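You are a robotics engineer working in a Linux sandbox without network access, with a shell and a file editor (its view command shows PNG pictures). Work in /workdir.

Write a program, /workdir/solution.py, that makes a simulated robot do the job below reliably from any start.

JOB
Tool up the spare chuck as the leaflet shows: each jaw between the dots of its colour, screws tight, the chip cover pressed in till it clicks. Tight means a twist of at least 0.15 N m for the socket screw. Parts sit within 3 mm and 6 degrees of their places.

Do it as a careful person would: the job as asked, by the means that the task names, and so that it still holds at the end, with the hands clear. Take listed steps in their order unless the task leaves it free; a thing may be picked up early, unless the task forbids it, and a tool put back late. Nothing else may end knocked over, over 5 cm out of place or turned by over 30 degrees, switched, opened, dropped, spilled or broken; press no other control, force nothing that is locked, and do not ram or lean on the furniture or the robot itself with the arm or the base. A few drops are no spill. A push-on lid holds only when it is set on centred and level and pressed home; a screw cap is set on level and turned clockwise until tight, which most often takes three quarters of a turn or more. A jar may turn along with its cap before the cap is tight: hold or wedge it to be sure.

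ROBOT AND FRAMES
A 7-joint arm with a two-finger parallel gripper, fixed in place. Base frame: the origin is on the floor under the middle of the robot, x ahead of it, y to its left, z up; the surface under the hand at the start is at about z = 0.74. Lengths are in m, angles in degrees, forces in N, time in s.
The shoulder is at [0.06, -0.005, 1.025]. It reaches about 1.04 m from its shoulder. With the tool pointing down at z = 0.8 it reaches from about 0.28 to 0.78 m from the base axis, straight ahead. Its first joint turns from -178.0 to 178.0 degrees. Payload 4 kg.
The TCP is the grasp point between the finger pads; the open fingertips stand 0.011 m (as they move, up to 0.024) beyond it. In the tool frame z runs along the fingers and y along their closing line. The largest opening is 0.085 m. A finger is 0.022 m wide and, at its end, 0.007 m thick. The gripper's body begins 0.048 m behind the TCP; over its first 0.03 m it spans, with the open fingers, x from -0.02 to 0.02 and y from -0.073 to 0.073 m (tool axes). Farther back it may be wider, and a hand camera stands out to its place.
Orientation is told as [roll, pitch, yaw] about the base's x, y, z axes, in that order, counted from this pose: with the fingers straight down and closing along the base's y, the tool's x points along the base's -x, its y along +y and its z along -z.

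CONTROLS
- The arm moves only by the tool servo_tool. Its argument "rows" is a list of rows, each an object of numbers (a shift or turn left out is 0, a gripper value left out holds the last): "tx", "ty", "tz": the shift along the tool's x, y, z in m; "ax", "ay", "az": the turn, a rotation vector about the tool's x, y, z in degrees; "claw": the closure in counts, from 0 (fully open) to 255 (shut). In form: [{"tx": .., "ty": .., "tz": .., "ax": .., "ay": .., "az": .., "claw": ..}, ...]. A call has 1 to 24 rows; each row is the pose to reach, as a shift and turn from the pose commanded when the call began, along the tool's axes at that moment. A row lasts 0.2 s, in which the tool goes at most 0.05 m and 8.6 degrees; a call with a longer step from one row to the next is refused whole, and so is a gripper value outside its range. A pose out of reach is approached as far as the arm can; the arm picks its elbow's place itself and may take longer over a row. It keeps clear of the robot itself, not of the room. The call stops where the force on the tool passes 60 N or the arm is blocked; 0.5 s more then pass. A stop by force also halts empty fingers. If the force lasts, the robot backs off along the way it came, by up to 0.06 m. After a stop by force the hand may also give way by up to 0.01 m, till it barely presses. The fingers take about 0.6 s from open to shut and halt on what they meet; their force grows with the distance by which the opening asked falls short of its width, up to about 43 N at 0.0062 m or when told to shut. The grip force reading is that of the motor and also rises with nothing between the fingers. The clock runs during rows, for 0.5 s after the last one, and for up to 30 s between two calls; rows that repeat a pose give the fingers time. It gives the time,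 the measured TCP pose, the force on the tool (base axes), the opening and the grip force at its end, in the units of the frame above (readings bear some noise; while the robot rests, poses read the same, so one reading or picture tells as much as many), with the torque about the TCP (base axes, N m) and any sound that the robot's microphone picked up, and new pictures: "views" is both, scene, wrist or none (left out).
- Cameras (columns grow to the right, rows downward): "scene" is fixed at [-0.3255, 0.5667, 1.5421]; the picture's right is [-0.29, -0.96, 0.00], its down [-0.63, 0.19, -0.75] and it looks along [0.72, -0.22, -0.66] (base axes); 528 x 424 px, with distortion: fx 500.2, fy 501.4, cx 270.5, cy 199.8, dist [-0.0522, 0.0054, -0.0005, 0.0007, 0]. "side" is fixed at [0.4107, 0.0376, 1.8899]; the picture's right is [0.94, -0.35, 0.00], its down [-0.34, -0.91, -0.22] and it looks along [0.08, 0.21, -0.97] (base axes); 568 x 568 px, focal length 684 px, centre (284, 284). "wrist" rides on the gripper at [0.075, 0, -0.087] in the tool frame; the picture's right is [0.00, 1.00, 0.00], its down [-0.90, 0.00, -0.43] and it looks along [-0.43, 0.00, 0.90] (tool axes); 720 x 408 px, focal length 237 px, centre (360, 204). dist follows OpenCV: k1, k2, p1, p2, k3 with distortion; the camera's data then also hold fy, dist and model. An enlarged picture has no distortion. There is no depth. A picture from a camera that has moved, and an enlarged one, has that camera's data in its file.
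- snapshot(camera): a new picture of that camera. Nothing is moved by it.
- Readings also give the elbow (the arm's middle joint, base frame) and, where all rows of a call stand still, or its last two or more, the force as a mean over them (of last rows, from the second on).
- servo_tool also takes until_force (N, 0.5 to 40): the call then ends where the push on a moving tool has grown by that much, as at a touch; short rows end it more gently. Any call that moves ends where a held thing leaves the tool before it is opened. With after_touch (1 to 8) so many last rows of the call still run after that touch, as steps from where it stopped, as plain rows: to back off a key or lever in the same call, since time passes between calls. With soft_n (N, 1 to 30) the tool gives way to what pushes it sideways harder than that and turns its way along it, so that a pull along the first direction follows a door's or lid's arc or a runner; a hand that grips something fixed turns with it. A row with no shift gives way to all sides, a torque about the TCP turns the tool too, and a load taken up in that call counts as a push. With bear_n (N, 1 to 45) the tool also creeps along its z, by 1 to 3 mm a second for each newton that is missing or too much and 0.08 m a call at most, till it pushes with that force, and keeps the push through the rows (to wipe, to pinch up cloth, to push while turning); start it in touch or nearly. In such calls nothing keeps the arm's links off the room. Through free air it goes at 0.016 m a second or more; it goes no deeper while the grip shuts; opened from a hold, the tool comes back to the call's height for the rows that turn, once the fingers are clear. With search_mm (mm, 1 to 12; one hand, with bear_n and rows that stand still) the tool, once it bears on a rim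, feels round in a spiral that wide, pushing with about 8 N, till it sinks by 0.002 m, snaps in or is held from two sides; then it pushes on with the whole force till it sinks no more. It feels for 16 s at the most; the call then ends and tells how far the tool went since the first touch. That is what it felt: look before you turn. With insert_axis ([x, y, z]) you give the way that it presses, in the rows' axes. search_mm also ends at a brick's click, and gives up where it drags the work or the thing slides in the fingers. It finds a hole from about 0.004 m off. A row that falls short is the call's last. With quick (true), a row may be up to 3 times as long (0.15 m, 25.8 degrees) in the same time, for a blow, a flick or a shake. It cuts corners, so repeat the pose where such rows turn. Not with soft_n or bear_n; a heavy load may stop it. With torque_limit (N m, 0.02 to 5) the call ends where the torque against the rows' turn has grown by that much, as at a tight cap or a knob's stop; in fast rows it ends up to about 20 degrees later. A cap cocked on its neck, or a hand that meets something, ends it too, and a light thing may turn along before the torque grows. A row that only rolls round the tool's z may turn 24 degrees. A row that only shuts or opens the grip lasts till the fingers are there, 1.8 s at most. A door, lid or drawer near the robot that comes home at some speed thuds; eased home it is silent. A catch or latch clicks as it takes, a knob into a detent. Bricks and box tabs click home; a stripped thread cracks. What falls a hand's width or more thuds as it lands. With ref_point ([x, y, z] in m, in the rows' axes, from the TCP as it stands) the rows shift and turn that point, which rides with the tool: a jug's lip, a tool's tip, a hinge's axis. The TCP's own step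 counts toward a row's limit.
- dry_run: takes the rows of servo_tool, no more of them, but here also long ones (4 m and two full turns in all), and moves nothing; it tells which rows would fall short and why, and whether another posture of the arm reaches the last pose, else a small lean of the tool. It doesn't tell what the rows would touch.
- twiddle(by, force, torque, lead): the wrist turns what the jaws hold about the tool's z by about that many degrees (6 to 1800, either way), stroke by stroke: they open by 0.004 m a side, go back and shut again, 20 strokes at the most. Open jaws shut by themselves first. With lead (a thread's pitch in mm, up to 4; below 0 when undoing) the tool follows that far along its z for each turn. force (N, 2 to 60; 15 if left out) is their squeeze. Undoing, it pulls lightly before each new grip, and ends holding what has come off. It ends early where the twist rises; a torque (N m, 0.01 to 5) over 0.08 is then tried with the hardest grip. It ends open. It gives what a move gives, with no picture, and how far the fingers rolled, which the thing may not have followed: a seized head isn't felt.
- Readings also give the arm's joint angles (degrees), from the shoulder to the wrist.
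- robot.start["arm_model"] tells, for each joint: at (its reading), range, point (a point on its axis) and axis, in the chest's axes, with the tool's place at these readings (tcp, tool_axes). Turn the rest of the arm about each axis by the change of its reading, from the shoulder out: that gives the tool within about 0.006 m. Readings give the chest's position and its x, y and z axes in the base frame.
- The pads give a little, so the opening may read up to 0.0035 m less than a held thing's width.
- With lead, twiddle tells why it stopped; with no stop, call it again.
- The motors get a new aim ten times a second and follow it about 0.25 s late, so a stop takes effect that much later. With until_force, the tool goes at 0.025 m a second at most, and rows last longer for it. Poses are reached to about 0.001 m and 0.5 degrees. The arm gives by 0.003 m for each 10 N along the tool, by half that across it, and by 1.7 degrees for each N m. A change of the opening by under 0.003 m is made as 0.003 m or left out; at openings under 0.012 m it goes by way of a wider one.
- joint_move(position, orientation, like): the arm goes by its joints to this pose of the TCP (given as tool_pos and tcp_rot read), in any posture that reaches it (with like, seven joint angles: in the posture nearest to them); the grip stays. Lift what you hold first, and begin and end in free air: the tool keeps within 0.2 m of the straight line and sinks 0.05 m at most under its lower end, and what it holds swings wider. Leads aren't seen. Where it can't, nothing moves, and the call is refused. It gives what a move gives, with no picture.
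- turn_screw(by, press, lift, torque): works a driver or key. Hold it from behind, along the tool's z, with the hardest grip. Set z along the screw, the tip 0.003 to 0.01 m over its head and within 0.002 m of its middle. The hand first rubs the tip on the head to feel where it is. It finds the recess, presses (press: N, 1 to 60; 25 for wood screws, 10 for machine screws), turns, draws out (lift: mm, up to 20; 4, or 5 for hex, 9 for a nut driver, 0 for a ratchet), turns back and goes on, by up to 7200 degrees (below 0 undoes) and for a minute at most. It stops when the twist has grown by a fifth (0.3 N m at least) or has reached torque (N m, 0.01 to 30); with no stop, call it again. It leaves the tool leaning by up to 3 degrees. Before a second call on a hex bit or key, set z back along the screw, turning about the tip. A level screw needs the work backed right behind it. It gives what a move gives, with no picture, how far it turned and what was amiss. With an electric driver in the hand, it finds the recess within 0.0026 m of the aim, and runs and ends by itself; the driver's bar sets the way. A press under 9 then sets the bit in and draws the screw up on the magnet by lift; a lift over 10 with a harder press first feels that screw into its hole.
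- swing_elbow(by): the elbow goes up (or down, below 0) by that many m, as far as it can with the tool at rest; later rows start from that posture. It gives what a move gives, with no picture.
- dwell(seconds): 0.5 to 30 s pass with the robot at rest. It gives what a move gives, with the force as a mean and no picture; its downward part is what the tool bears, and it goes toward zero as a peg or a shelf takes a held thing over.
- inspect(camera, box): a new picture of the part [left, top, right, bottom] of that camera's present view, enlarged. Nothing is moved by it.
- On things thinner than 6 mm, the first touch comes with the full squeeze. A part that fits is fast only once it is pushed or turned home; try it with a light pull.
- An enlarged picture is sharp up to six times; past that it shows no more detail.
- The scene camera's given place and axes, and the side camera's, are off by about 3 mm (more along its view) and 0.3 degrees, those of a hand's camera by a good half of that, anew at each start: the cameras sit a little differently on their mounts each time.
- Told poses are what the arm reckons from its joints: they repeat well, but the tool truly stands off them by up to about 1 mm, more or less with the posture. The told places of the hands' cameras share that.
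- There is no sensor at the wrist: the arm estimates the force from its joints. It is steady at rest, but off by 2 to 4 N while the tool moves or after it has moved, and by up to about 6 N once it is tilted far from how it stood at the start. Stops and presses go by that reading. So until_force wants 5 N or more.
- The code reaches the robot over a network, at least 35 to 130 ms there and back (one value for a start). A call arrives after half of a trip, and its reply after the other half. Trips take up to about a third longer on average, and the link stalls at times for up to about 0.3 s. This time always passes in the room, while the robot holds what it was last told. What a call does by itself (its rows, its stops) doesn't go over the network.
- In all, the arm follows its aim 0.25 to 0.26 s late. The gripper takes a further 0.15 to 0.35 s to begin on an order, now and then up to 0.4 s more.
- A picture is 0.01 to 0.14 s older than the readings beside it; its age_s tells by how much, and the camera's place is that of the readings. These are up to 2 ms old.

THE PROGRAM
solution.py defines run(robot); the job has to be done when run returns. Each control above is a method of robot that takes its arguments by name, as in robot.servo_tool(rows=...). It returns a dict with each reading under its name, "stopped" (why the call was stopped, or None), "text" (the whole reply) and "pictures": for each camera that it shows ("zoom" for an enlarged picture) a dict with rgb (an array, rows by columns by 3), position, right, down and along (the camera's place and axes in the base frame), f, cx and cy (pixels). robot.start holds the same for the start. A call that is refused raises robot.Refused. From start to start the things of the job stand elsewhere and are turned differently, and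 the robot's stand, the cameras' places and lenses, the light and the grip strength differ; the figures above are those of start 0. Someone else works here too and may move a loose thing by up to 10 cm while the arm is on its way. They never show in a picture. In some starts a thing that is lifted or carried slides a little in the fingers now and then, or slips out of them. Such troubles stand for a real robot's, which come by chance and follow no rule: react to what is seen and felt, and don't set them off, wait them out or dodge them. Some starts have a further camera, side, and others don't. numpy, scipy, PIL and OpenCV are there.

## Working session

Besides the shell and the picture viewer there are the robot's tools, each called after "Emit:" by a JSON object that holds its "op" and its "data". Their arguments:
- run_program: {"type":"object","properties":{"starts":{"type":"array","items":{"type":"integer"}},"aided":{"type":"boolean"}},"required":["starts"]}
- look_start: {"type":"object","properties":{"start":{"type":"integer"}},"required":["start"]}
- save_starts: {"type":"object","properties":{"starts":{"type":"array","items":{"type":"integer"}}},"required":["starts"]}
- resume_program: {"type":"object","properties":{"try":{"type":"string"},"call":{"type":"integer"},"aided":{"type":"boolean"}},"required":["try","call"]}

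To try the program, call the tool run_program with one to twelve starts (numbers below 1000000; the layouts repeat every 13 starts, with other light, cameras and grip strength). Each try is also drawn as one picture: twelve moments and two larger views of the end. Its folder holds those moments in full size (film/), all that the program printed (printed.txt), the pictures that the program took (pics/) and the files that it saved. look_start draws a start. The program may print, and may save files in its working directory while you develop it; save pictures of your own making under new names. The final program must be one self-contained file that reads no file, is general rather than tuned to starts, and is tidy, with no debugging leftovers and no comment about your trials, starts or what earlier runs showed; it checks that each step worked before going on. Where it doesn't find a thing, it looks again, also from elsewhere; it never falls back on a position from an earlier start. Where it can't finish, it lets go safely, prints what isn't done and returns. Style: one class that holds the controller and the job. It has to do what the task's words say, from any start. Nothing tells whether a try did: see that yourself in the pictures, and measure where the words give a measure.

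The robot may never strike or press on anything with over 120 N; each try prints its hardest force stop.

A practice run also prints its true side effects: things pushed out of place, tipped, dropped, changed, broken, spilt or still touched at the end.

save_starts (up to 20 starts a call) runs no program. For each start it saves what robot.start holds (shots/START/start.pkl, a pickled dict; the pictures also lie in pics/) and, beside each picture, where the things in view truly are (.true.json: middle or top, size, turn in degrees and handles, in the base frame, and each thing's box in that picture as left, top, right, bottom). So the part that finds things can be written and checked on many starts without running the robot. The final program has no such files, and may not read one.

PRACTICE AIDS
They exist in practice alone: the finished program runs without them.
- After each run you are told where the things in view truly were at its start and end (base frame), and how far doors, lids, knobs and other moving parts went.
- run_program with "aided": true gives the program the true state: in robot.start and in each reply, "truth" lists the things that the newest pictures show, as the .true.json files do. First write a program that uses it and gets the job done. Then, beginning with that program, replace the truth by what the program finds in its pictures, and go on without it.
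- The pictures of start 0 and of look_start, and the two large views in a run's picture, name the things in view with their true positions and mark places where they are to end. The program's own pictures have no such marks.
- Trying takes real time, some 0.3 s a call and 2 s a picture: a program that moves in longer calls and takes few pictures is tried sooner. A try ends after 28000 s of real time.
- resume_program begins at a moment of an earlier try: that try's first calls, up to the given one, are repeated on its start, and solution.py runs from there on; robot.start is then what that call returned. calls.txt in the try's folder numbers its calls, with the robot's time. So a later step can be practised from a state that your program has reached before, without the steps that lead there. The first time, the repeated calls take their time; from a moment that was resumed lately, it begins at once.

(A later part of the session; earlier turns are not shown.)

```bash
cd /workdir && cat src/c_vision.py
```

```text
    # ------------------------------------------------------------ pictures

    def develop(self, picture, tool, opening):
        """A picture with the hand's pose, prepared for finding edges and colours."""
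        rgb = picture["rgb"].astype(np.float32)
        red, green, blue = cv2.split(np.log(cv2.GaussianBlur(rgb, (0, 0), 0.8) + 6))
        tone = np.dstack([red - green, blue - green, green])
        sample = tone[::4, ::4]
        woody = (np.abs(sample[..., :2] - self.wood[:2]) < (0.08, 0.11)).all(2)
        wood = np.median(sample[woody], axis=0) if woody.mean() > 0.2 else self.wood
        if self.chuck is None:
            self.wood = wood
        u, v, light = cv2.split((tone - wood).astype(np.float32))
        neutral = (v > 0.2) & (v < 0.5) & (u < -0.08)
        colours = {
            "red": (u > 0.3) & (u + v > 0.28),
            "orange": (u > 0.27) & (u + v < 0.28),
            "blue": (v > 0.5) & (u < -0.3),
            "yellow": ((v < -0.24) & (u < 0.27)) | ((u + 0.5 * v < -0.15) & (v < 0.24) & (light > 0.2)),
            "dark": (neutral & (light < -0.1)) | ((light < -1.0) & (np.abs(v - 0.2) < 0.35) & (u < 0.25)),
            "grey": neutral & (light > -0.25),
            "wood": (np.abs(u + 0.4 * v) < 0.08) & (np.abs(v) < 0.19) & (light > -0.9),
            "paper": (v > 0.12) & (u < -0.1) & (light > 0.2),
        }
        return Record(tool=tool, fingers=(finger_shape(opening), tool), colours=colours, focal=picture["f"],
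                      centre=np.array([picture["cx"], picture["cy"]]) - 0.5, size=np.array(rgb.shape[1::-1]),
                      soft=cv2.GaussianBlur(np.sqrt(rgb), (0, 0), 0.9))

    def eye(self, view):
        return (view.tool @ self.mount)[:3, 3]

    def project(self, view, points):
        local = apply(inv(view.tool @ self.mount), points)
        return local[..., :2] / np.maximum(local[..., 2:], 0.01) * view.focal + view.centre

    def locate(self, view, pixel, height):
        """The point at this height that a pixel shows."""
        camera = view.tool @ self.mount
        ray = camera[:3, :3] @ np.r_[(pixel - view.centre) / view.focal, 1]
        return camera[:3, 3] + ray * (height - camera[2, 3]) / min(ray[2], -0.05)

    def in_sight(self, view, points, blockers=()):
        """Which points lie in the picture, with neither a finger nor one of the blockers in front."""
        pixels = self.project(view, points)
        seen = ((pixels > 3) & (pixels < view.size - 4)).all(1)
        eye = self.eye(view)
        for form, at in (view.fingers, *blockers):
            back = inv(at)
            seen[seen] = free_way(form, apply(back, eye), apply(back, points[seen]), 0.7 * MM) == 1
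        return seen

    def silhouette(self, view, things, grow=0):
        """The mask of the pixels that some placed shapes cover."""
        mask = np.zeros(view.size[::-1], np.uint8)
        for form, at in things:
            for corners in form.corners:
                pixels = self.project(view, apply(at, corners)).clip(-9000, 9000)
                hull = cv2.convexHull(pixels.round().astype(np.int32))
                cv2.fillConvexPoly(mask, hull, 1)
                if grow:
                    cv2.polylines(mask, [hull], True, 1, 2 * grow)
        return mask > 0

    def colour_share(self, views, part, at, blockers):
        """How much of the upper side of a part, so placed, these pictures show in its colour."""
        points, hits = upper_side(part.form, at), [np.zeros(0)]
        for view in views:
            columns, rows = self.project(view, points[self.in_sight(view, points, blockers)]).round().astype(int).T
            hits.append(view.colours[KINDS[part.kind].colour][rows, columns])
        hits = np.concatenate(hits)
        return hits.mean() if len(hits) else 0.0

    # ------------------------------------------------------------ fitting shapes to edges

    def outline(self, view, form, at, blockers=()):
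        """Points on the visible edges of a placed shape, and the edges' directions."""
        eye = apply(inv(at), self.eye(view))
        sight = eye - form.points
        left, right = (sight * form.left).sum(1) > 0, (sight * form.right).sum(1) > 0
        keep = (left != right) | (left & form.crease)
        keep[keep] = free_way(form, eye, form.points[keep], -0.15 * MM) == 1
        keep[keep] = self.in_sight(view, apply(at, form.points[keep]), blockers)
        return apply(at, form.points[keep]), form.tangents[keep] @ at[:3, :3].T

    def probe(self, view, form, at, axes, blockers):
        """Edge pixels, their normals, and how they move with the shape (6) and the camera mount (6)."""
        points, tangents = self.outline(view, form, at, blockers)
        pixels = self.project(view, points)
        runs = self.project(view, points + 1e-4 * tangents) - pixels
        normals = runs[:, ::-1] * (1, -1) / np.maximum(norm(runs, axis=1), 1e-9)[:, None]
        slope = np.stack([((self.project(view, points + 1e-5 * axis) - pixels) * normals).sum(1) / 1e-5
                          for axis in np.eye(3)], 1)
        columns = []
        for frame, sign in ((axes, 1), (view.tool @ self.mount, -1)):
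            moment = np.radians(np.cross(points - frame[:3, 3], slope))
            columns += [sign * slope @ frame[:3, :3], sign * moment @ frame[:3, :3]]
        return pixels, normals, np.hstack(columns)

    @staticmethod
    def contrast(view, pixels, normals, offsets):
        """The picture's contrast across each edge, at these offsets along its normal."""
        step = offsets[1] - offsets[0]
        offsets = np.r_[offsets[0] - step, offsets, offsets[-1] + step]
        line = pixels[:, None] + offsets[:, None] * normals[:, None]
        side = normals[:, None, ::-1] * (1.2, -1.2)
        values = sum(cv2.remap(view.soft, (line + k * side).astype(np.float32), None, cv2.INTER_LINEAR,
                               borderMode=cv2.BORDER_REPLICATE) for k in (-1, 0, 1)) / 3
        return norm(values[:, 2:] - values[:, :-2], axis=2)

    def fit(self, views, form, guess, slack, axes=None, blockers=(), calibrate=False):
        """Moves a shape until its edges lie on those of the pictures.

        slack tells how unsure the guess is, along (mm) and about (degrees) the axes, which are upright
        and through the shape's middle unless given. Returns the pose and the share of its edges found.
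        """
        axes = pose(apply(guess, form.middle)) if axes is None else axes
        mount_slack = (2, 2, 2, 0.3, 0.3, 0.3) if calibrate else (0,) * 6
        sigma = np.r_[slack, mount_slack] * np.tile(np.repeat((MM, 1), 3), 2)
        mount, state, share = self.mount, np.zeros(12), 0.0
        at = guess
        for scale, span in ((1, 0), (0.3, 0), (0, 3), (0, 2), (0, 1.5)):
            probes = [(view, *self.probe(view, form, at, axes, blockers)) for view in views]
            probes = [probe for probe in probes if len(probe[1])]
            if sum(len(probe[1]) for probe in probes) < 12:
                break
            slopes = np.vstack([probe[3] for probe in probes]) * sigma
            span = span or np.clip(2.5 * scale * np.sqrt((slopes ** 2).sum(1).mean()), 3, 80)
            offsets = np.linspace(-span, span, 2 * int(min(2 * span, 24)) + 1)
            strength = np.vstack([self.contrast(*probe[:3], offsets) for probe in probes])
            if scale:
                state += self.vote(slopes, offsets, strength, scale, state)
            else:
                change, share = self.adjust(slopes, offsets, strength, state)
                state += change
            move = state * sigma
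            at = axes @ twisted(move[:3], move[3:6]) @ inv(axes) @ guess
            self.mount = mount @ twisted(move[6:9], move[9:])
        return at, share

    @staticmethod
    def vote(slopes, offsets, strength, scale, state):
        """Of many trial moves, the one that brings the most edge points onto contrast."""
        some = slice(None, None, 1 + len(slopes) // 300)
        merit = cv2.GaussianBlur((strength / (strength + 0.6))[some], (9, 1), 1.5)
        merit = np.pad(merit, ((0, 0), (1, 1)), constant_values=np.median(merit))
        trials = np.random.default_rng(0).normal(size=(1200, 12)) * np.linspace(0, 1.3 * scale, 1200)[:, None] ** 0.5
        trials *= (scale / 1.3) ** 0.5 * slopes.any(0)
        index = np.rint((slopes[some] @ trials.T - offsets[0]) / (offsets[1] - offsets[0])).astype(int)
        score = np.take_along_axis(merit, index.clip(-1, len(offsets)) + 1, 1).mean(0)
        return trials[np.argmax(score - 0.003 * ((trials + state) ** 2).sum(1))]

    @staticmethod
    def adjust(slopes, offsets, strength, state):
        """The least-squares move onto the nearest contrast peaks, and the share of points that fit it."""
        rows = np.arange(len(slopes))
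        peak = np.argmax((strength * np.exp(-0.5 * (offsets / offsets[-1]) ** 2))[:, 1:-1], 1) + 1
        before, top, after = (strength[rows, peak + k] for k in (-1, 0, 1))
        found = (top > 0.1) & (top >= before) & (top >= after)
        error = offsets[peak] + 0.25 * ((before - after) / np.minimum(before - 2 * top + after, -1e-6)).clip(-1, 1)
        change = np.zeros(12)
        for _ in range(4):
            weight = found * top / (top + 0.2) / (1 + ((error - slopes @ change) / (0.3 * offsets[-1])) ** 2)
            weighted = slopes.T * weight * 0.3
            change = np.linalg.solve(weighted @ slopes + np.eye(12), weighted @ error - state)
        return change, np.mean(found & (np.abs(error - slopes @ change) < 1))

    # ------------------------------------------------------------ finding the fixed things

    @staticmethod
    def blobs(mask):
        """Area, centre and box (left, top, width, height) of each patch in a mask."""
        _, _, stats, centres = cv2.connectedComponentsWithStats(mask.astype(np.uint8), connectivity=4)
        return [(stat[4], centre, stat[:4]) for stat, centre in zip(stats[1:], centres[1:]) if stat[4] >= 12]

    def dot_pairs(self, view):
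        """For each pair of like dots: its colour, and the chuck's centre and station angle that it suggests."""
        pairs = []
        for colour in ("red", "blue", "yellow"):
            dots = []
            for area, pixel, _ in self.blobs(view.colours[colour]):
                dot = self.locate(view, pixel, self.bench + 0.07)
                if 0.005 < np.sqrt(area) * norm(dot - self.eye(view)) / view.focal < 0.018:
                    dots.append(dot)
            for first, second in permutations(dots, 2):
                if abs(norm(second - first) - 0.05) < 0.004:
                    angle = heading(second - first) - 90
                    pairs.append((colour, (first + second) / 2 - 0.064 * along(angle), angle))
        return pairs

    def spot_chuck(self, views):
        """The chuck's pose and the angle of each colour's station on it, or None."""
        pairs = [pair for view in views for pair in self.dot_pairs(view)]
        for _, centre, angle in pairs:
            stations = {colour: 120 * round(wrapped(turn - angle) / 120) for colour, other, turn in pairs
                        if norm(other - centre) < 0.015 and abs(wrapped(3 * (turn - angle))) < 25}
            if len(set(stations.values())) == 3:
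                at, share = self.fit(views, CHUCK, pose(centre, yaw=angle), (4, 4, 0, 0, 0, 3))
                if share > 0.15:
                    return at, stations
        return None

    def chart(self, views, colour, height):
        """Outlines of the patches of the plane at this height that most pictures show in this colour."""
        steps = np.arange(-0.55, 0.55, 0.003)
        cells = np.dstack([*np.meshgrid(steps, steps), np.zeros((len(steps),) * 2)]) + (*self.chuck[:2, 3], height)
        total, seen = np.zeros((2, *cells.shape[:2]))
        for view in views:
            layer = view.colours[colour].astype(np.uint8)
            layer[self.silhouette(view, [(CHUCK, self.chuck)], 3)] = 0
            layer[self.silhouette(view, [view.fingers], 3) | view.colours["orange"]] = 2
            value = cv2.remap(layer, self.project(view, cells).astype(np.float32), None, cv2.INTER_NEAREST,
                              borderValue=2)
            total += value == 1
            seen += value < 2
        mask = cv2.morphologyEx((total > 0.6 * seen).astype(np.uint8), cv2.MORPH_OPEN, np.ones((2, 2)))
        contours = cv2.findContours(mask, cv2.RETR_EXTERNAL, cv2.CHAIN_APPROX_NONE)[0]
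        return [cells[line[:, 0, 1], line[:, 0, 0], :2].astype(np.float32) for line in contours if len(line) > 50]

    def best_fit(self, views, form, guesses, slack):
        """The best fit from several guesses, as a list that is empty if there is no fair one."""
        fits = [self.fit(views, form, guess, slack, blockers=[(CHUCK, self.chuck)]) for guess in guesses]
        return [(form, at) for at, share in sorted(fits, key=lambda fit: -fit[1])[:1] if share > 0.1]

    def find_fixtures(self, views):
        """The parts holder, the hex key in its holder and the leaflet, as placed shapes."""
        fixtures = []
        for form, height, size in ((HOLDER, 0.02, (0.104, 0.15)), (HEX_KEY, 0.04, (0.08, 0.09))):
            guesses = []
            for patch in self.chart(views, "blue", self.bench + height):
                centre, sides, angle = cv2.minAreaRect(patch)
                if np.abs(np.sort(sides) - size).max() < 0.03:
                    guesses += [pose((*centre, self.bench), yaw=angle + turn) for turn in (0, 90)]
            fixtures += self.best_fit(views, form, guesses, (5, 5, 0, 0, 0, 4))
        patches = [patch for patch in self.chart(views, "paper", self.bench) if norm(np.ptp(patch, axis=0)) > 0.1]
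        guesses = []
        if patches:
            hull = cv2.convexHull(np.vstack(patches))
            hull = cv2.approxPolyDP(hull, 0.008, True)[:, 0].astype(float)
            for first, second in zip(hull, np.roll(hull, 1, 0)):
                yaw = heading(second - first) + 180
                if norm(second - first) > 0.15 and apply(inv(pose((*first, 0), yaw=yaw)), self.chuck[:3, 3])[1] < 0:
                    guesses += [pose((*end, self.bench), yaw=yaw) @ pose((side * 0.21, 0, 0))
                                for end, side in ((first, -1), (second, 1))]
        return fixtures + self.best_fit(views, LEAFLET, guesses, (8, 4, 0, 0, 0, 2))

    def find_spots(self, views):
        """Points on the open bench, within easy reach, where a part may be set down."""
        disc = np.vstack([ring(circle(radius, sides=12), 0) for radius in (15, 30, 50)]) * MM
        spots, centre = [], heading(self.chuck[:3, 3] - self.shoulder)
        for radius, turn in product((0.42, 0.47, 0.52, 0.57, 0.62), range(-60, 61, 5)):
            spot = np.r_[self.shoulder[:2], self.bench] + radius * along(centre + turn)
            bare = np.zeros(len(disc), bool)
            for view in views:
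                seen = self.in_sight(view, spot + disc)
                columns, rows = self.project(view, spot + disc[seen]).round().astype(int).T
                bare[seen] |= view.colours["wood"][rows, columns]
            if bare.all():
                spots.append(spot)
        return spots

    # ------------------------------------------------------------ finding the parts

    def placings(self, view, kind, signed, box, floor, rest):
        """Where in the box a part so resting covers a mask best: one placing, and one turned well away from it."""
        form, half = KINDS[kind].form, 22
        rested = resting(form, *rest)
        pixel = box[:2] + (box[2:] - 1) / 2
        height = floor + apply(rested, form.middle)[2]
        spot = self.locate(view, pixel, height)
        reach = np.ptp(self.project(view, spot + form.radius * np.vstack([np.eye(3), -np.eye(3)])), axis=0).max() / 2
        scale = min(1.5, 16 / reach)
        size = (box[2:] * scale / 2).astype(int) + half + 4
        patch = cv2.warpAffine(signed, np.c_[np.eye(2) * scale, size - pixel * scale], tuple(2 * size + 1))
        solids = [apply(rested, corners) for corners in form.corners]
        if form is KEY:  # its sides mirror the bench: only the upper face is grey
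            solids = [corners[corners[:, 2] > corners[:, 2].max() - MM] for corners in solids]
        results = []
        for yaw in range(0, 1 if KINDS[kind].same is ANY_YAW and lean(rested) < 1 else 180 if form is KEY else 360, 15):
            at = pose((*spot[:2], floor), yaw=yaw)
            inside = np.zeros((2 * half + 1,) * 2, np.uint8)
            for corners in solids:
                pixels = (self.project(view, apply(at, corners)) - pixel) * scale + half
                cv2.fillConvexPoly(inside, cv2.convexHull(np.rint(pixels * 16).astype(np.int32)), 1, shift=4)
            rim = cv2.dilate(inside, np.ones((5, 5))) - inside
            kernel = (inside / max(1, inside.sum()) - rim / max(1, rim.sum())).astype(np.float32) / 2
            _, match, _, corner = cv2.minMaxLoc(cv2.matchTemplate(patch, kernel, cv2.TM_CCORR))
            results.append((match, yaw, at, pixel + (np.array(corner) + half - size) / scale))
        results.sort(key=lambda result: -result[0])
        others = [result for result in results if abs(wrapped(result[1] - results[0][1])) > 60]
        return [Record(kind=kind, form=form, match=match, usual=rest in KINDS[kind].rests[:1], astray=False,
                       at=shifted(at @ rested, self.locate(view, centre, height) - spot))
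                for match, _, at, centre in results[:1] + others[:1]]

    def holder_holes(self):
        """The bottoms of the parts holder's holes."""
        return [apply(at, (x * MM, y * MM, 0.006)) for form, at in self.fixtures if form is HOLDER
                for x, y in HOLDER_HOLES]

    def holder_hole(self, point, within):
        return next((hole for hole in self.holder_holes() if norm((hole - point)[:2]) < within), None)

    def explain(self, view, colour, signed, box, blockers):
        """The part that explains a patch of colour best, or None."""
        spot = self.locate(view, box[:2] + box[2:] / 2, self.bench + 0.03)
        hole = self.holder_hole(spot, 0.014)
        raised = any(form is HOLDER and distance(form, apply(inv(at), [spot - 0.02 * UP]))[0] < 0
                     for form, at in self.fixtures)
        options = [option for kind, traits in KINDS.items() if traits.colour == colour for rest in traits.rests
                   for option in self.placings(view, kind, signed, box, self.bench + 0.02 * raised, rest)]
        if colour == "dark" and hole is not None:
            options = [option for option in options if option.usual]
            for option in self.placings(view, "screw", signed, box, hole[2], (0, 0)):
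                option.at, option.match = pose(hole), option.match + 0.2
                options.append(option)
        options.sort(key=lambda option: -option.match - 0.1 * option.usual)
        parts = [option for option in options[:5] if option.match > max(0.5, options[0].match - 0.15)
                 and self.confirm(view, option, blockers)]
        return max(parts, key=lambda part: part.score, default=None)

    def confirm(self, view, part, blockers):
        """Fits a supposed part to the picture's edges and scores it; false if it cannot be there."""
        points = apply(part.at, part.form.points[::4])
        depth = min(distance(form, apply(inv(at), points)).min() for form, at in blockers)
        if depth < -0.005 and self.holder_hole(part.at[:3, 3], 0.001) is None:
            return False
        if self.in_sight(view, points, blockers).mean() < 0.45:
            return False
        part.at, part.share = self.fit([view], part.form, part.at, (1.5, 1.5, 0, 0, 0, 5), blockers=blockers)
        part.score = part.match + part.share + 0.12 * part.usual
        return part.share > 0.2 and part.score > 1.0

    def detect(self, view):
        """All loose parts that a picture shows."""
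        blockers = self.obstacles(loose=False)
        covered = self.silhouette(view, [view.fingers, *(thing for thing in blockers if thing[0] is not HOLDER)], 2)
        holder = self.silhouette(view, [thing for thing in blockers if thing[0] is HOLDER], 3)
        drab = ((view.colours["dark"] | view.colours["grey"]) & ~covered).astype(np.uint8)
        _, labels, stats, centres = cv2.connectedComponentsWithStats(drab, connectivity=4)
        floor = np.array([self.patch_width(view, stat[4], centre) > 0.07 for stat, centre in zip(stats, centres)])
        floor = cv2.dilate(floor[labels] * drab, np.ones((5, 5))) > 0
        ground = view.colours["wood"] | (view.colours["blue"] & holder)
        parts = []
        for colour in ("red", "blue", "yellow", "dark", "grey"):
            mask = view.colours[colour]
            masked = mask & (covered | floor | (holder & (colour == "blue")))
            if colour == "grey":
                masked |= mask & self.silhouette(view, [(part.form, part.at) for part in parts], 2)
            tried = set()
            while True:
                signed = np.where(mask, ~masked, -1.0 * ground).astype(np.float32)
                boxes = [box for area, pixel, box in self.blobs(mask & ~masked)
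                         if 0.007 < self.patch_width(view, area, pixel) < 0.08 and tuple(box) not in tried]
                tried |= {tuple(box) for box in boxes}
                fresh = [part for box in boxes if (part := self.explain(view, colour, signed, box, blockers))]
                if not fresh:
                    break
                masked |= self.silhouette(view, [(part.form, part.at) for part in fresh], 3) & mask
                parts += fresh
        return [part for part in parts if norm(part.at[:2, 3] - self.shoulder[:2]) < 1.0]

    def patch_width(self, view, area, pixel):
        """The side of the square, on the bench, that covers as many pixels."""
        spot = self.locate(view, pixel, self.bench + 0.015)
        return np.sqrt(area) * apply(inv(view.tool @ self.mount), spot)[2] / view.focal

    def obstacles(self, loose=True, but=None):
        """The placed shapes on the bench."""
        parts = self.fitted() + (self.loose if loose else [])
        fixed = [] if self.chuck is None else [(CHUCK, self.chuck), *self.fixtures]
        return fixed + [(part.form, part.at) for part in parts if part is not but]
```

```bash
cd /workdir && cat src/d_motion.py
```

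```text
    # ------------------------------------------------------------ the arm

    def read(self, reply):
        self.reply = reply
        self.tool = pose(reply["tool_pos"], *reply["tcp_rot"]) @ TOOL_DOWN
        return reply

    def joints(self, tools):
        """Joint angles with the elbow on top, for one tool pose or many, and whether the arm is at ease there."""
        upper, fore, hand = self.links
        tools = np.reshape(tools, (-1, 4, 4))
        wrist = tools[:, :3, 3] - hand * tools[:, :3, 2] - self.shoulder
        span = norm(wrist, axis=1)
        bend = np.arccos(((span ** 2 - upper ** 2 - fore ** 2) / (2 * upper * fore)).clip(-1, 1))
        lift = np.arccos(wrist[:, 2] / span) - np.arctan2(fore * np.sin(bend), upper + fore * np.cos(bend))
        base = np.arctan2(wrist[:, 1], wrist[:, 0])
        forearm = Rotation.from_euler("ZY", np.c_[base, lift + bend]).as_matrix()
        rest = forearm.transpose(0, 2, 1) @ tools[:, :3, :3]
        angles = np.degrees(np.c_[base, lift, 0 * base, bend, -np.arctan2(rest[:, 1, 2], rest[:, 0, 2]),
                                  np.arccos(rest[:, 2, 2].clip(-1, 1)), np.arctan2(rest[:, 2, 1], rest[:, 2, 0])])
        low, high = (-102, -100, -1, 20, -100, 18, -160), (102, 110, 1, 138, 100, 110, 160)
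        return angles, ((angles > low) & (angles < high)).all(1)

    def posture(self, angles):
        """The tool pose at these joint angles, with the elbow on top."""
        base, lift, _, bend, roll, nod, turn = angles
        frame = pose(self.shoulder, pitch=lift, yaw=base)
        upper, fore, hand = (length * UP for length in self.links)
        frame = frame @ pose(upper, pitch=bend) @ pose(fore, pitch=nod, yaw=-roll)
        return frame @ pose(hand, yaw=180 - turn)

    def within_reach(self, tool, inward=0.0):
        """The pose, drawn toward the robot by this much, or by as much as the arm needs to reach it."""
        wrist = tool[:3, 3] - self.links[2] * tool[:3, 2] - self.shoulder
        longest = np.sqrt(max(0.04, (0.98 * sum(self.links[:2])) ** 2 - wrist[2] ** 2))
        return shifted(tool, -along(heading(wrist)) * max(inward, norm(wrist[:2]) - longest))

    def send(self, poses, claws=None, start=None, **options):
        """One servo call through these poses. start is the pose last commanded, where that is known."""
        back = inv(self.tool if start is None else start)
        rows = [dict(zip(("tx", "ty", "tz", "ax", "ay", "az"), np.r_[step[:3, 3], turn_of(step)].tolist()))
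                for step in back @ np.array(poses)]
        for index, counts in (claws or {}).items():
            rows[index]["claw"] = counts
        return self.read(self.robot.servo_tool(rows=rows, **options))

    def follow(self, corners, step=0.045, opening=None, **options):
        """Moves along straight lines through these poses and comes to rest. False if it was stopped."""
        path, start = [self.tool], self.tool
        for corner in corners:
            first = path[-1]
            move = inv(first) @ corner
            count = int(max(norm(move[:3, 3]) / step, norm(turn_of(move)) / 8.3)) + 1
            path += [first @ twisted(move[:3, 3] * k / count, turn_of(move) * k / count) for k in range(1, count + 1)]
        path = path[1:] + path[-1:]
        for index in range(0, len(path), 21):
            stretch = path[index:index + 21]
            if self.send(stretch, None if opening is None else {0: claw(opening)}, start, **options)["stopped"]:
                return False
            start = stretch[-1]
        return True

    def set_fingers(self, opening):
        return self.read(self.robot.servo_tool(rows=[{"claw": claw(opening)}]))["opening"]

    def bear(self, force, rows=3, **options):
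        """Pushes straight down with this force."""
        down = (-self.tool[2, :3]).tolist()
        return self.read(self.robot.servo_tool(rows=[{}] * rows, bear_n=force, insert_axis=down, **options))

    def ease(self):
        """Takes the push off whatever the tool bears on."""
        for _ in range(3):
            push = self.reply["wrist_force"][2]
            if push < 6:
                return
            self.follow([shifted(self.tool, UP * min(0.008, (push - 2) * 0.4 * MM))])

    # ------------------------------------------------------------ keeping clear

    @staticmethod
    def room(tool, boxes, things):
        """The gap between the hand's boxes and some placed shapes, up to 0.03 m."""
        centres, halves = boxes.mean(1), np.ptp(boxes, axis=1) / 2
        corners = apply(tool, box_corners(boxes))
        gap = 0.03
        for form, at in things:
            into_hand = inv(tool) @ at
            near = norm((np.abs(apply(into_hand, form.middle) - centres) - halves).clip(0), axis=1) < form.radius + gap
            if near.any():
                points = apply(into_hand, form.points)[:, None]
                gap = min(gap, (np.abs(points - centres[near]) - halves[near]).max(2).min(),
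                          distance(form, apply(inv(at), corners[near].reshape(-1, 3))).min())
        return gap

    def burden(self, opening=None):
        """The boxes of the hand and of what it holds."""
        boxes = hand_boxes(self.reply["opening"] if opening is None else opening)
        if self.held is None:
            return boxes
        corners = apply(self.held.hold, self.held.form.every)
        return np.vstack([boxes, [(corners.min(0), corners.max(0))]])

    def route(self, goal, boxes):
        """Poses that lead to the goal: up, across on a way that is free of the known things, and down."""
        things = self.obstacles()
        corners = box_corners(boxes).reshape(-1, 3)
        best = (-1, None)
        for level, inward in sorted(product((0.06, 0.09, 0.115, 0.14, 0.18, 0.29), (0, 0.08, 0.16)), key=sum):
            ends = [self.within_reach(shifted(end, UP * max(0, self.bench + level - apply(end, corners)[:, 2].min())),
                                      inward) for end in (self.tool, goal)]
            first, last = self.joints(ends)[0]
            first[6] += 360 * round((self.reply["joint angles"][6] - first[6]) / 360)
            fine = [self.posture(first + (last - first) * share) for share in np.linspace(0, 1, 9)]
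            steps = [inv(a) @ b for a, b in zip(fine, fine[1:])]
            count = int(8 * max(max(norm(step[:3, 3]) / 0.042, norm(turn_of(step)) / 7.9) for step in steps)) + 1
            path = []
            for share in np.linspace(0, 1, count + 1):
                tool = self.posture(first + (last - first) * share)
                tool[2, 3] = (1 - share) * ends[0][2, 3] + share * ends[1][2, 3]
                tool[2, 3] += max(0, self.bench + level - apply(tool, corners)[:, 2].min())
                path.append(self.within_reach(tool))
            gap = min(self.room(tool, boxes, things) for tool in path)
            for end, top in ((self.tool, path[0]), (goal, path[-1])):
                legs = [shifted(end, (top - end)[:3, 3] * share) for share in (0.15, 0.3, 0.5, 0.75)]
                if min(self.room(tool, boxes, things) for tool in legs) < min(0.004, self.room(end, boxes, things) - MM):
                    gap = min(gap, 0)
            best = max(best, (gap, path), key=lambda option: option[0])
            if gap > 0.018:
                break
        if best[0] < 0.003:
            raise RuntimeError("there is no free way for the hand")
        moves = [tool for tool, before in zip(best[1], [self.tool] + best[1]) if np.abs(tool - before).max() > MM]
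        return moves + [goal]

    def go(self, goal, opening=None):
        """Travels to a pose in free air."""
        wrist = self.tool[:3, 3] - self.links[2] * self.tool[:3, 2] - self.shoulder
        if abs((self.reply["elbow"] - self.shoulder) @ along(heading(wrist) + 90)) > 0.07:
            self.read(self.robot.swing_elbow(by=0.3))
        widest = None if opening is None else max(opening, self.reply["opening"])
        arrived = self.follow(self.route(goal, self.burden(widest)), 0.025 if self.held else 0.045, opening)
        self.check_hold()
        if not arrived or norm((self.tool - goal)[:3, 3]) > 0.015 or norm(turn_of(inv(goal) @ self.tool)) > 5:
            raise RuntimeError("the arm did not arrive: " + str(self.reply["stopped"]))

    def align(self, goal, point):
        """Brings a point that rides with the tool exactly to its place, taking up the joints' play from one side."""
        lead = 0.002 * along(heading(goal[:3, 3] - self.shoulder) + 90) + 0.005 * UP
        self.follow([shifted(goal, lead)])
        for share in (0.5, 0):
            self.follow([shifted(self.tool, apply(goal, point) + share * lead - apply(self.tool, point))])

    # ------------------------------------------------------------ looking

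    def picture(self, box):
        reply = self.robot.inspect(camera="wrist", box=[int(side) for side in box])
        return self.develop(reply["pictures"]["zoom"], self.tool, self.reply["opening"])

    def look(self, point, radius):
        """An enlarged picture of what lies within a radius of a point."""
        local = apply(inv(self.tool @ self.mount), point)
        half = np.clip(CAMERA_FOCAL * radius / local[2], 34, 204) * CAMERA_SIZE / CAMERA_SIZE[1]
        centre = np.clip(local[:2] / local[2] * CAMERA_FOCAL + CAMERA_SIZE / 2, half, CAMERA_SIZE - half)
        return self.picture(np.r_[centre - half, centre + half])

    def view_from(self, point, height, yaw, offset=0.03):
        """Moves to where the camera sees a point from above, with the hand turned as near to this yaw as it can."""
        boxes, things = hand_boxes(FULL_OPENING), self.obstacles()
        for turn, rise in product(sorted(range(-180, 180, 20), key=abs), (0, 0.06, 0.14)):
            tool = pose(point + (height + rise) * UP, yaw=yaw + turn) @ TOOL_DOWN @ pose((-offset, 0, 0))
            tool = self.within_reach(tool)
            if self.joints(tool)[1][0] and self.room(tool, boxes, things) > 0.02:
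                return self.go(tool, FULL_OPENING)
        raise RuntimeError("there is no place to look from")

    def yaw(self):
        """The hand's present turn about the vertical."""
        return heading(self.tool[:3, 1]) - 90

    def circle_chuck(self, radius=0.115):
        """Pictures of the chuck from all round."""
        centre, views = self.chuck[:3, 3], []
        for index, turn in enumerate(range(-150, 151, 60)):
            self.view_from(centre, 0.1 + 0.03 * (index % 2), heading(centre - self.shoulder) + 180 + turn, 0.055)
            views.append(self.look(centre - 0.01 * UP, radius))
        return views

    def circle_point(self, point):
        """Pictures of the bench round a point, from three sides."""
        point, views = np.r_[point[:2], self.bench + 0.02], []
        for turn in (-110, 0, 110):
            self.view_from(point, 0.15, heading(point - self.shoulder) + 180 + turn, 0.04)
            views.append(self.look(point, 0.11))
        return views

    def sweep(self, azimuths, radius=0.58):
        """Pictures of the bench from a high arc round the robot."""
        views = []
        for azimuth in (azimuth for azimuth in azimuths if abs(azimuth) < 97):
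            place = np.r_[self.shoulder[:2], self.bench + 0.31] + radius * along(azimuth)
            self.go(self.within_reach(pose(place, yaw=azimuth - 90) @ TOOL_DOWN), FULL_OPENING)
            views.append(self.picture((130, 0, 630, 283)))
        return views

    def review(self, views):
        """Brings the list of loose parts up to date with some pictures; returns the parts that they show."""
        found = []
        for part in sorted((part for view in views for part in self.detect(view)), key=lambda part: -part.score):
            if not any(clash(part, other) for other in found):
                found.append(part)
        blockers = self.obstacles(loose=False)

        def gone(part):
            shows = [view for view in views if self.in_sight(view, apply(part.at, part.form.every), blockers).all()]
            return any(clash(part, other) for other in found) or any(
                view.colours["wood"][self.silhouette(view, [(part.form, part.at)])].mean() > 0.85 for view in shows)
        self.loose = found + [part for part in self.loose if not gone(part)]
        return found

    def survey(self):
        """Finds the chuck, the other fixed things and the parts, and calibrates the camera on the chuck."""
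        scene = self.robot.start["pictures"]["scene"]
        watched = scene["position"] + scene["along"] * (BENCH - scene["position"][2]) / scene["along"][2]
        azimuths = heading(watched - self.shoulder) + np.arange(-48, 49, 16)
        azimuths = azimuths[::-1] if heading(self.tool[:3, 3]) > azimuths.mean() else azimuths
        views = self.sweep(azimuths)
        found = self.spot_chuck(views)
        if not found:
            views = self.sweep(range(-96, 97, 16), 0.55)
            found = self.spot_chuck(views)
        if not found:
            raise RuntimeError("the chuck was not found")
        self.chuck, self.stations = found
        self.fixtures = self.find_fixtures(views)
        self.bare_views = self.circle_chuck()
        for _ in range(2):
            self.chuck, share = self.fit(self.bare_views, CHUCK, self.chuck, (2, 2, 1.5, 0, 0, 1), self.chuck,
                                         calibrate=True)
        if share < 0.25:
            raise RuntimeError("the chuck could not be measured")
        self.bench = self.chuck[2, 3] - 0.07
        self.fixtures, self.spots = self.find_fixtures(views), self.find_spots(views)
        self.review(views)
```

```bash
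cd /workdir && cat src/e_plan.py; cat build.py; cat c4.py; cat tw2.py; cat zz.py
```

```text
    # ------------------------------------------------------------ choosing a grasp

    @staticmethod
    def closing_lines(at, axis):
        """The directions in which the fingers may close on an axis of a part; nearly level ones are made level."""
        if axis is not None:
            lines = [at[:3, axis]]
        elif lean(at) < 15:
            lines = [at[:3, :3] @ along(angle) for angle in range(0, 180, 15)]
        else:
            level = along(heading(at[:3, 2]) + 90)
            lines = [Rotation.from_rotvec(roll * at[:3, 2], degrees=True).apply(level) for roll in (0, 25, -25)]
        return [along(heading(line)) if abs(line[2]) < 0.17 else line for line in lines if abs(line[2]) < 0.7]

    def grasps(self, part):
        """Ways to take a part as it lies: (cost, tool pose, width, the spot pinched in the part's frame)."""
        floor = apply(part.at, part.form.every)[:, 2].min() + 1.4 * MM
        for rank, (axis, width, first, last, reaches) in enumerate(KINDS[part.kind].grips):
            face = np.array(list(product(*(np.unique(np.linspace(*ends, 7)) for ends in zip(first, last))))) * MM
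            points, width = apply(part.at, face), width * MM
            slides = [0] if axis is None and lean(part.at) < 15 else np.arange(-3, 4) * 3.5 * MM
            for line, side, tilt in product(self.closing_lines(part.at, axis), (1, -1), TILTS):
                frame = pose(points.mean(0), roll=np.degrees(np.arcsin(side * line[2])), yaw=heading(side * line) - 90)
                frame = frame @ pose(pitch=180 + tilt)
                across, _, deep = apply(inv(frame), points).T
                height = frame[2, 3] - floor - PAD * abs(frame[2, 0]) - (width / 2 + 0.007) * abs(line[2])
                for (order, reach), slide in product(enumerate(reaches), slides):
                    depth = min(deep.min() + reach * MM, (height + slide * frame[2, 0] - order * MM) / -frame[2, 2])
                    bite = np.minimum(depth - deep, PAD - np.abs(across - slide)) / MM
                    if bite.max() > 3.6:
                        cost = (10 * rank + 7 * order + 0.4 * abs(tilt) + 2 * abs(slide) / MM + 50 * abs(line[2])
                                + 10 * max(0, 6 - bite.max()))
                        tool = shifted(frame, frame[:3, :3] @ (slide, 0, depth - fingertip(width)))
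                        yield cost, tool, width, face[bite > 0].mean(0)

    def grasp_room(self, part, tool, width):
        """The cost of a grasp's tightness, and the opening to come in with; an endless cost if it is blocked."""
        others, tip = self.obstacles(but=part), fingertip(width)
        if apply(tool, box_corners(hand_boxes(width)))[..., 2].min() < self.bench + MM:
            return np.inf, None
        for extra, spare in ((0, 0.012), (12, 0.006)):
            boxes = hand_boxes(width + spare, tip)
            gap = self.room(tool, boxes, others)
            if gap < MM or self.room(tool, boxes, [(part.form, part.at)]) < MM:
                continue
            ways = [tool @ pose((0, 0, -back)) for back in (0.015, 0.04, 0.08)]
            ways += [shifted(tool, UP * rise) for rise in (0.015, 0.035)]
            gap = min(gap, *(self.room(way, boxes, others) for way in ways))
            if gap > MM:
                return extra + 4 * max(0, 6 - gap / MM), width + spare
        return np.inf, None

    def on_chuck(self, at):
        return norm((at - self.chuck)[:2, 3]) < 0.085

    def is_seat(self, place):
        """Whether a place is one into which a part slides: on the chuck, or a hole of the holder."""
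        return self.on_chuck(place) or self.holder_hole(place[:3, 3], MM) is not None

    def release_room(self, part, place, hold, width):
        """The cost of letting a part go at a place, and how far above it that must be; endless if it cannot be."""
        boxes, others = hand_boxes(width + 0.005, fingertip(width)), self.obstacles(but=part)
        for drop in range(0, 1 + (KINDS[part.kind].drop if self.is_seat(place) else 6), 3):
            tool = shifted(place @ inv(hold), drop * MM * UP)
            gap = apply(tool, box_corners(boxes))[..., 2].min() - self.bench
            for rise in (0, 0.015, 0.04):
                gap = min(gap, self.room(shifted(tool, UP * rise), boxes, others)) if gap > 0.8 * MM else gap
            if gap > 0.8 * MM:
                return 3 * max(0, 4 - gap / MM) + 4 * drop, drop * MM
        return np.inf, 0

    def plan(self, part, places, limit, suits=lambda place: True):
        """The best grasp, under a limit of cost, that takes a part to one of these poses that suits, or None."""
        grasps = list(self.grasps(part)) if places else []
        if not grasps:
            return None
        costs, tools, widths, spots = map(np.array, zip(*grasps))
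        angles, fine = self.joints(tools)
        lifted, backed = tools.copy(), tools @ pose((0, 0, -0.08))
        lifted[:, 2, 3] += 0.035
        fine &= self.joints(lifted)[1] & self.joints(backed)[1]
        costs = costs + 0.04 * np.abs(angles[:, 6] - self.reply["joint angles"][6])
        for before in self.failed:
            likeness = np.abs((tools[:, :3, :3] * before[:3, :3]).sum(1)).min(1)
            costs += 30 * (likeness > 0.99) * (norm((tools - before)[:, :3, 3], axis=1) < 0.02)
        same = [pose(part.form.middle, *turn) @ pose(-part.form.middle) for turn in KINDS[part.kind].same]
        seats = np.array([place @ turn for place in places for turn in same])
        holds = inv(part.at) @ tools
        picks, drops = np.nonzero(fine[:, None] & (holds[:, :3, 2] @ seats[:, 2, :3].T < -0.45)
                                  & (np.abs(holds[:, :3, 1] @ seats[:, 2, :3].T) < 0.3))
        goals = seats[drops] @ holds[picks]
        if not len(goals):
            return None
        raised = goals.copy()
        raised[:, 2, 3] += 0.04
        there, fine = self.joints(goals)
        tilts = np.degrees(np.arccos(-goals[:, 2, 2].clip(-1, 1)))
        camera_low = (goals[:, 2, 0] < -0.3) & np.array([self.is_seat(seat) for seat in seats])[drops]
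        totals = (costs[picks] + (0.8 + camera_low) * tilts + 1.5 * (tilts - 44).clip(0)
                  + 0.04 * np.abs(there[:, 6] - angles[picks, 6]) + 0.3 * (45 - there[:, 3]).clip(0))
        totals[~(fine & self.joints(raised)[1])] = np.inf
        best, taking, leaving, suiting = Record(cost=limit), {}, {}, {}
        for index in np.argsort(totals):
            if totals[index] >= best.cost or len(taking) + len(leaving) > (500 if best.cost < limit else 2500):
                break
            pick, seat, which = picks[index], seats[drops[index]], drops[index] // len(same)
            if pick not in taking:
                taking[pick] = self.grasp_room(part, tools[pick], widths[pick])
            cost = totals[index] + taking[pick][0]
            if cost < best.cost and suiting.get(which, True):
                key = (goals[index].round(4) + 0.0).tobytes()
                if key not in leaving:
                    leaving[key] = self.release_room(part, seat, inv(holds[pick]), widths[pick])[0]
                if cost + leaving[key] < best.cost and which not in suiting:
                    suiting[which] = suits(places[which])
                if cost + leaving[key] < best.cost and suiting[which]:
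                    best = Record(cost=cost + leaving[key], part=part, tool=tools[pick], width=widths[pick],
                                  spot=spots[pick], opening=taking[pick][1], place=seat)
        return best if best.cost < limit else None

    def free_spots(self, part):
        """A few spots on the bench, well clear of everything else and not far from the part."""
        others = self.obstacles(but=part)

        def merit(spot):
            gap = min(distance(form, apply(inv(at), [spot + 0.01 * UP]))[0] for form, at in others)
            return min(gap, 0.09) - 0.1 * norm(spot - middle(part)) if gap > 0.045 else -1
        spots = []
        for spot in sorted(self.spots, key=merit, reverse=True):
            if merit(spot) > -1 and all(norm(spot - other) > 0.09 for other in spots):
                spots.append(spot)
        return spots[:3]

    def detour(self, part, seat, limit):
        """A grasp that takes a part to a place from which it gets to its seat more easily, or None."""
        traits, spots = KINDS[part.kind], self.free_spots(part)
        places = [pose(spot, yaw=yaw) @ resting(part.form, *rest) for rest in traits.rests for spot in spots
                  for yaw in range(0, 1 if traits.same is ANY_YAW and rest[1] == 0 else 360, 45)]
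        if part.form is SCREW:
            places += [pose(hole) for hole in self.holder_holes()
                       if all(norm((other.at[:3, 3] - hole)[:2]) > 0.03 for other in self.loose)]
        usual = resting(part.form, *traits.rests[0])[2, :3]
        halfway = [place for place in places if place[2, :3] @ usual > 0.99 or place[2, 2] > 0.99]

        def leads_on(place, goals):
            at, part.at = part.at, place
            plan = self.plan(part, goals, limit - 20)
            part.at = at
            return plan is not None
        return (self.plan(part, places, limit + 60, lambda place: leads_on(place, [seat]))
                or self.plan(part, places, limit + 60, lambda place: leads_on(place, halfway)))

    def best_plan(self, parts, seat, near=None):
        """The best way to get one of these parts to a seat, straight or by a detour; None if there is none."""
        for limit, straight in product((EASY, np.inf), (True, False)):
            plans = [self.plan(part, [seat], limit) if straight else self.detour(part, seat, limit) for part in parts]
            plans = [plan for plan in plans if plan]
            if plans:
                return min(plans, key=lambda plan: plan.cost - 40 * plan.part.score
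                           + (0 if near is None else 500 * norm(middle(plan.part) - near)))
        return None
"""build.py final | dev [notight] [code=...] [state=runs/X:call]"""
import sys,pickle
def records(path):
    with open(path,'rb') as f:
        while True:
            try: yield pickle.load(f)
            except EOFError: return
if __name__=='__main__':
    src=''.join(open(f'/workdir/src/{f}.py').read() for f in 'a_geometry b_kinds c_vision d_motion e_plan f_hands g_job'.split())
    if sys.argv[1]=='dev':
        D={}
        for a in sys.argv[2:]:
            k,_,v=a.partition('='); D[k]=v or True
        if 'codefile' in D: D['code']=open(D.pop('codefile')).read()
        if 'state' in D:
            run,call=D['state'].split(':'); D['call']=int(call)
            st=[s for n,name,s in records(run+'/states.pkl') if n<=int(call)][-1]; D['state']=pickle.dumps(st)
            if 'bare' in D:
                import cv2
                B=[e for e in records((run if D['bare'] is True else D['bare'])+'/views.pkl') if e['n'] in st['bare']]
                D['bare']=pickle.dumps([dict(n=e['n'],tool=e['tool'],opening=e['opening'],pic=dict(e['pic'],png=cv2.imencode('.jpg',cv2.imdecode(e['pic']['png'],1),[1,96])[1])) for e in B])
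        T='survey review choose grip insert press_home let_go sits do tighten recover set_down search audit hunt twist shows'.split()
        src+=open('/workdir/src/z_dev.py').read().replace('__DEV__',repr(D)).replace('__TRACED__',repr(T))
    compile(src,'s','exec'); open('/workdir/solution.py','w').write(src); print(len(src.split('\n')),'lines')
screw = next(s for s in job.steps if not s.done)
screw.placed = True
axis = screw.station @ pose((0.066, 0, 0.0293 + fingertip(0.013)))
axis[2, 3] += 0.81 - job.chuck[2, 3]
hands = [pose((0.0045, 0, 0), yaw=yaw) @ TOOL_DOWN for yaw in (0, 180)]
hand = min([(abs(job.joints(axis @ h)[0][0, 6]), i) for i, h in enumerate(hands)])[1]
hand = hands[hand]
job.go(shifted(axis @ hand, 0.03 * UP), HEAD_ROOM + 0.002)
job.align(shifted(axis @ hand, 0.016 * UP), inv(hand)[:3, 3])
job.follow([shifted(job.tool, UP * (axis - job.tool)[2, 3])], 0.004, until_force=12)
grip = Record(axis=axis, hand=hand, angle=0, last=axis @ hand)
def yaw():
    job.robot.inspect(camera="wrist", box=[300, 200, 420, 268])
    return ([t["yaw"] for t in job.robot.truth if "screw" in t["name"] and norm(np.array(t["centre"][:2]) - axis[:2, 3]) < 0.01] + [np.nan])[0]
for k in range(13):
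    job.work_head(grip, *["open", SWING, "shut", -SWING] * 3)
job.say("TEST run", yaw())
for dz in (1, 1, 0, 2, 3, 4, 5, 1):
    grip.axis = shifted(axis, dz * MM * UP)
    job.work_head(grip, "open", 0)
    grip.last = job.tool
    T, O = [], []
    for k in range(6):
        idle = job.work_head(grip, *(["open"] if k else []), SWING)
        t, o = [], []
        for move in ("shut", 19.5, 13, 0, -13, -26):
            t.append(job.work_head(grip, move) - idle); o.append(job.reply["opening"] * 1e4 - 100)
        T.append(t); O.append(o)
    job.say("TEST", dz, "z %.4f" % job.tool[2, 3], (np.mean(T, 0) * 100).round(), np.mean(O, 0).round(), yaw())
job.work_head(grip, "open", 0)
import sys,glob,re,numpy as np
for d in sorted(glob.glob(f'/workdir/runs/{sys.argv[1]}*')):
    T={int(l.split()[0]):l for l in open(d+'/trace.txt')}
    f=lambda n,k: float(re.search(' '+k+r' ([-\d.]+)',T[n]).group(1))
    F=lambda n: np.array(eval(re.search(r' F (\[[^\]]*\])',T[n]).group(1)))
    G={}; name=None
    for l in open(d+'/out.txt'):
        if '> tighten' in l: name=l.split('(')[1][:3]
        if '< twist' in l:
            n=int(l.split()[0]); G.setdefault(name,[]).append((n,float(l.split()[4])))
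    for name,R in G.items():
        R=R[:5]; S=[range(n-29+5*k,n-24+5*k) for n,_ in R for k in range(6)]
        op=np.array([[f(m,'op') for m in s] for s in S])[:,1:]*1e4-100; tz=np.array([[f(m,'Tz') for m in s] for s in S]); tz=(tz[:,1:]-tz[:,:1])*100
        fo=np.mean([np.linalg.norm((F(s[-1])-F(s[0]))[:2]) for s in S])
        print(d[-3:],name,R[0][0],'g%.0f'%f(R[0][0],'g'),'op',op.mean(0).round().astype(int),'T',tz.mean(0).round().astype(int),'F%.1f'%fo,[int(v*100) for _,v in G[name][:8]],len(G[name]))
import sys,glob,re,numpy as np
from build import records
for d in sorted(sum((glob.glob(f'/workdir/runs/{a}*') for a in sys.argv[1:]),[])):
    st=list(records(d+'/states.pkl'))[-1][2]
    T={int(l.split()[0]):l for l in open(d+'/trace.txt')}
    out=[]; seen=set()
    for l in open(d+'/out.txt'):
        if '> tighten' in l and l.split('(')[1][:3] not in seen:
            seen.add(l.split('(')[1][:3]); n=int(l.split()[0])
            q=[m for m in range(n,n+25) if "'rows': 24" in T[m] and 'quick' in T[m]][:12]
            z=np.mean([float(re.search(r't [\d.]+ \[([^\]]*)\]',T[m]).group(1).split()[2]) for m in q])
            op=[round(float(re.search(r' op ([\d.]+)',T[m]).group(1))*1e4-100) for m in q]
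            out.append('z %.1f first<24: %s'%((z-st['chuck'][2,3])*1000,next((i for i,o in enumerate(op) if o<22),'-')))
    print(d[-3:],'chuck z %.1f'%((st['chuck'][2,3]-.81)*1000),'mount',np.round((st['mount'][:3,3]-(.075,0,-.087))*1000,1),out)
```

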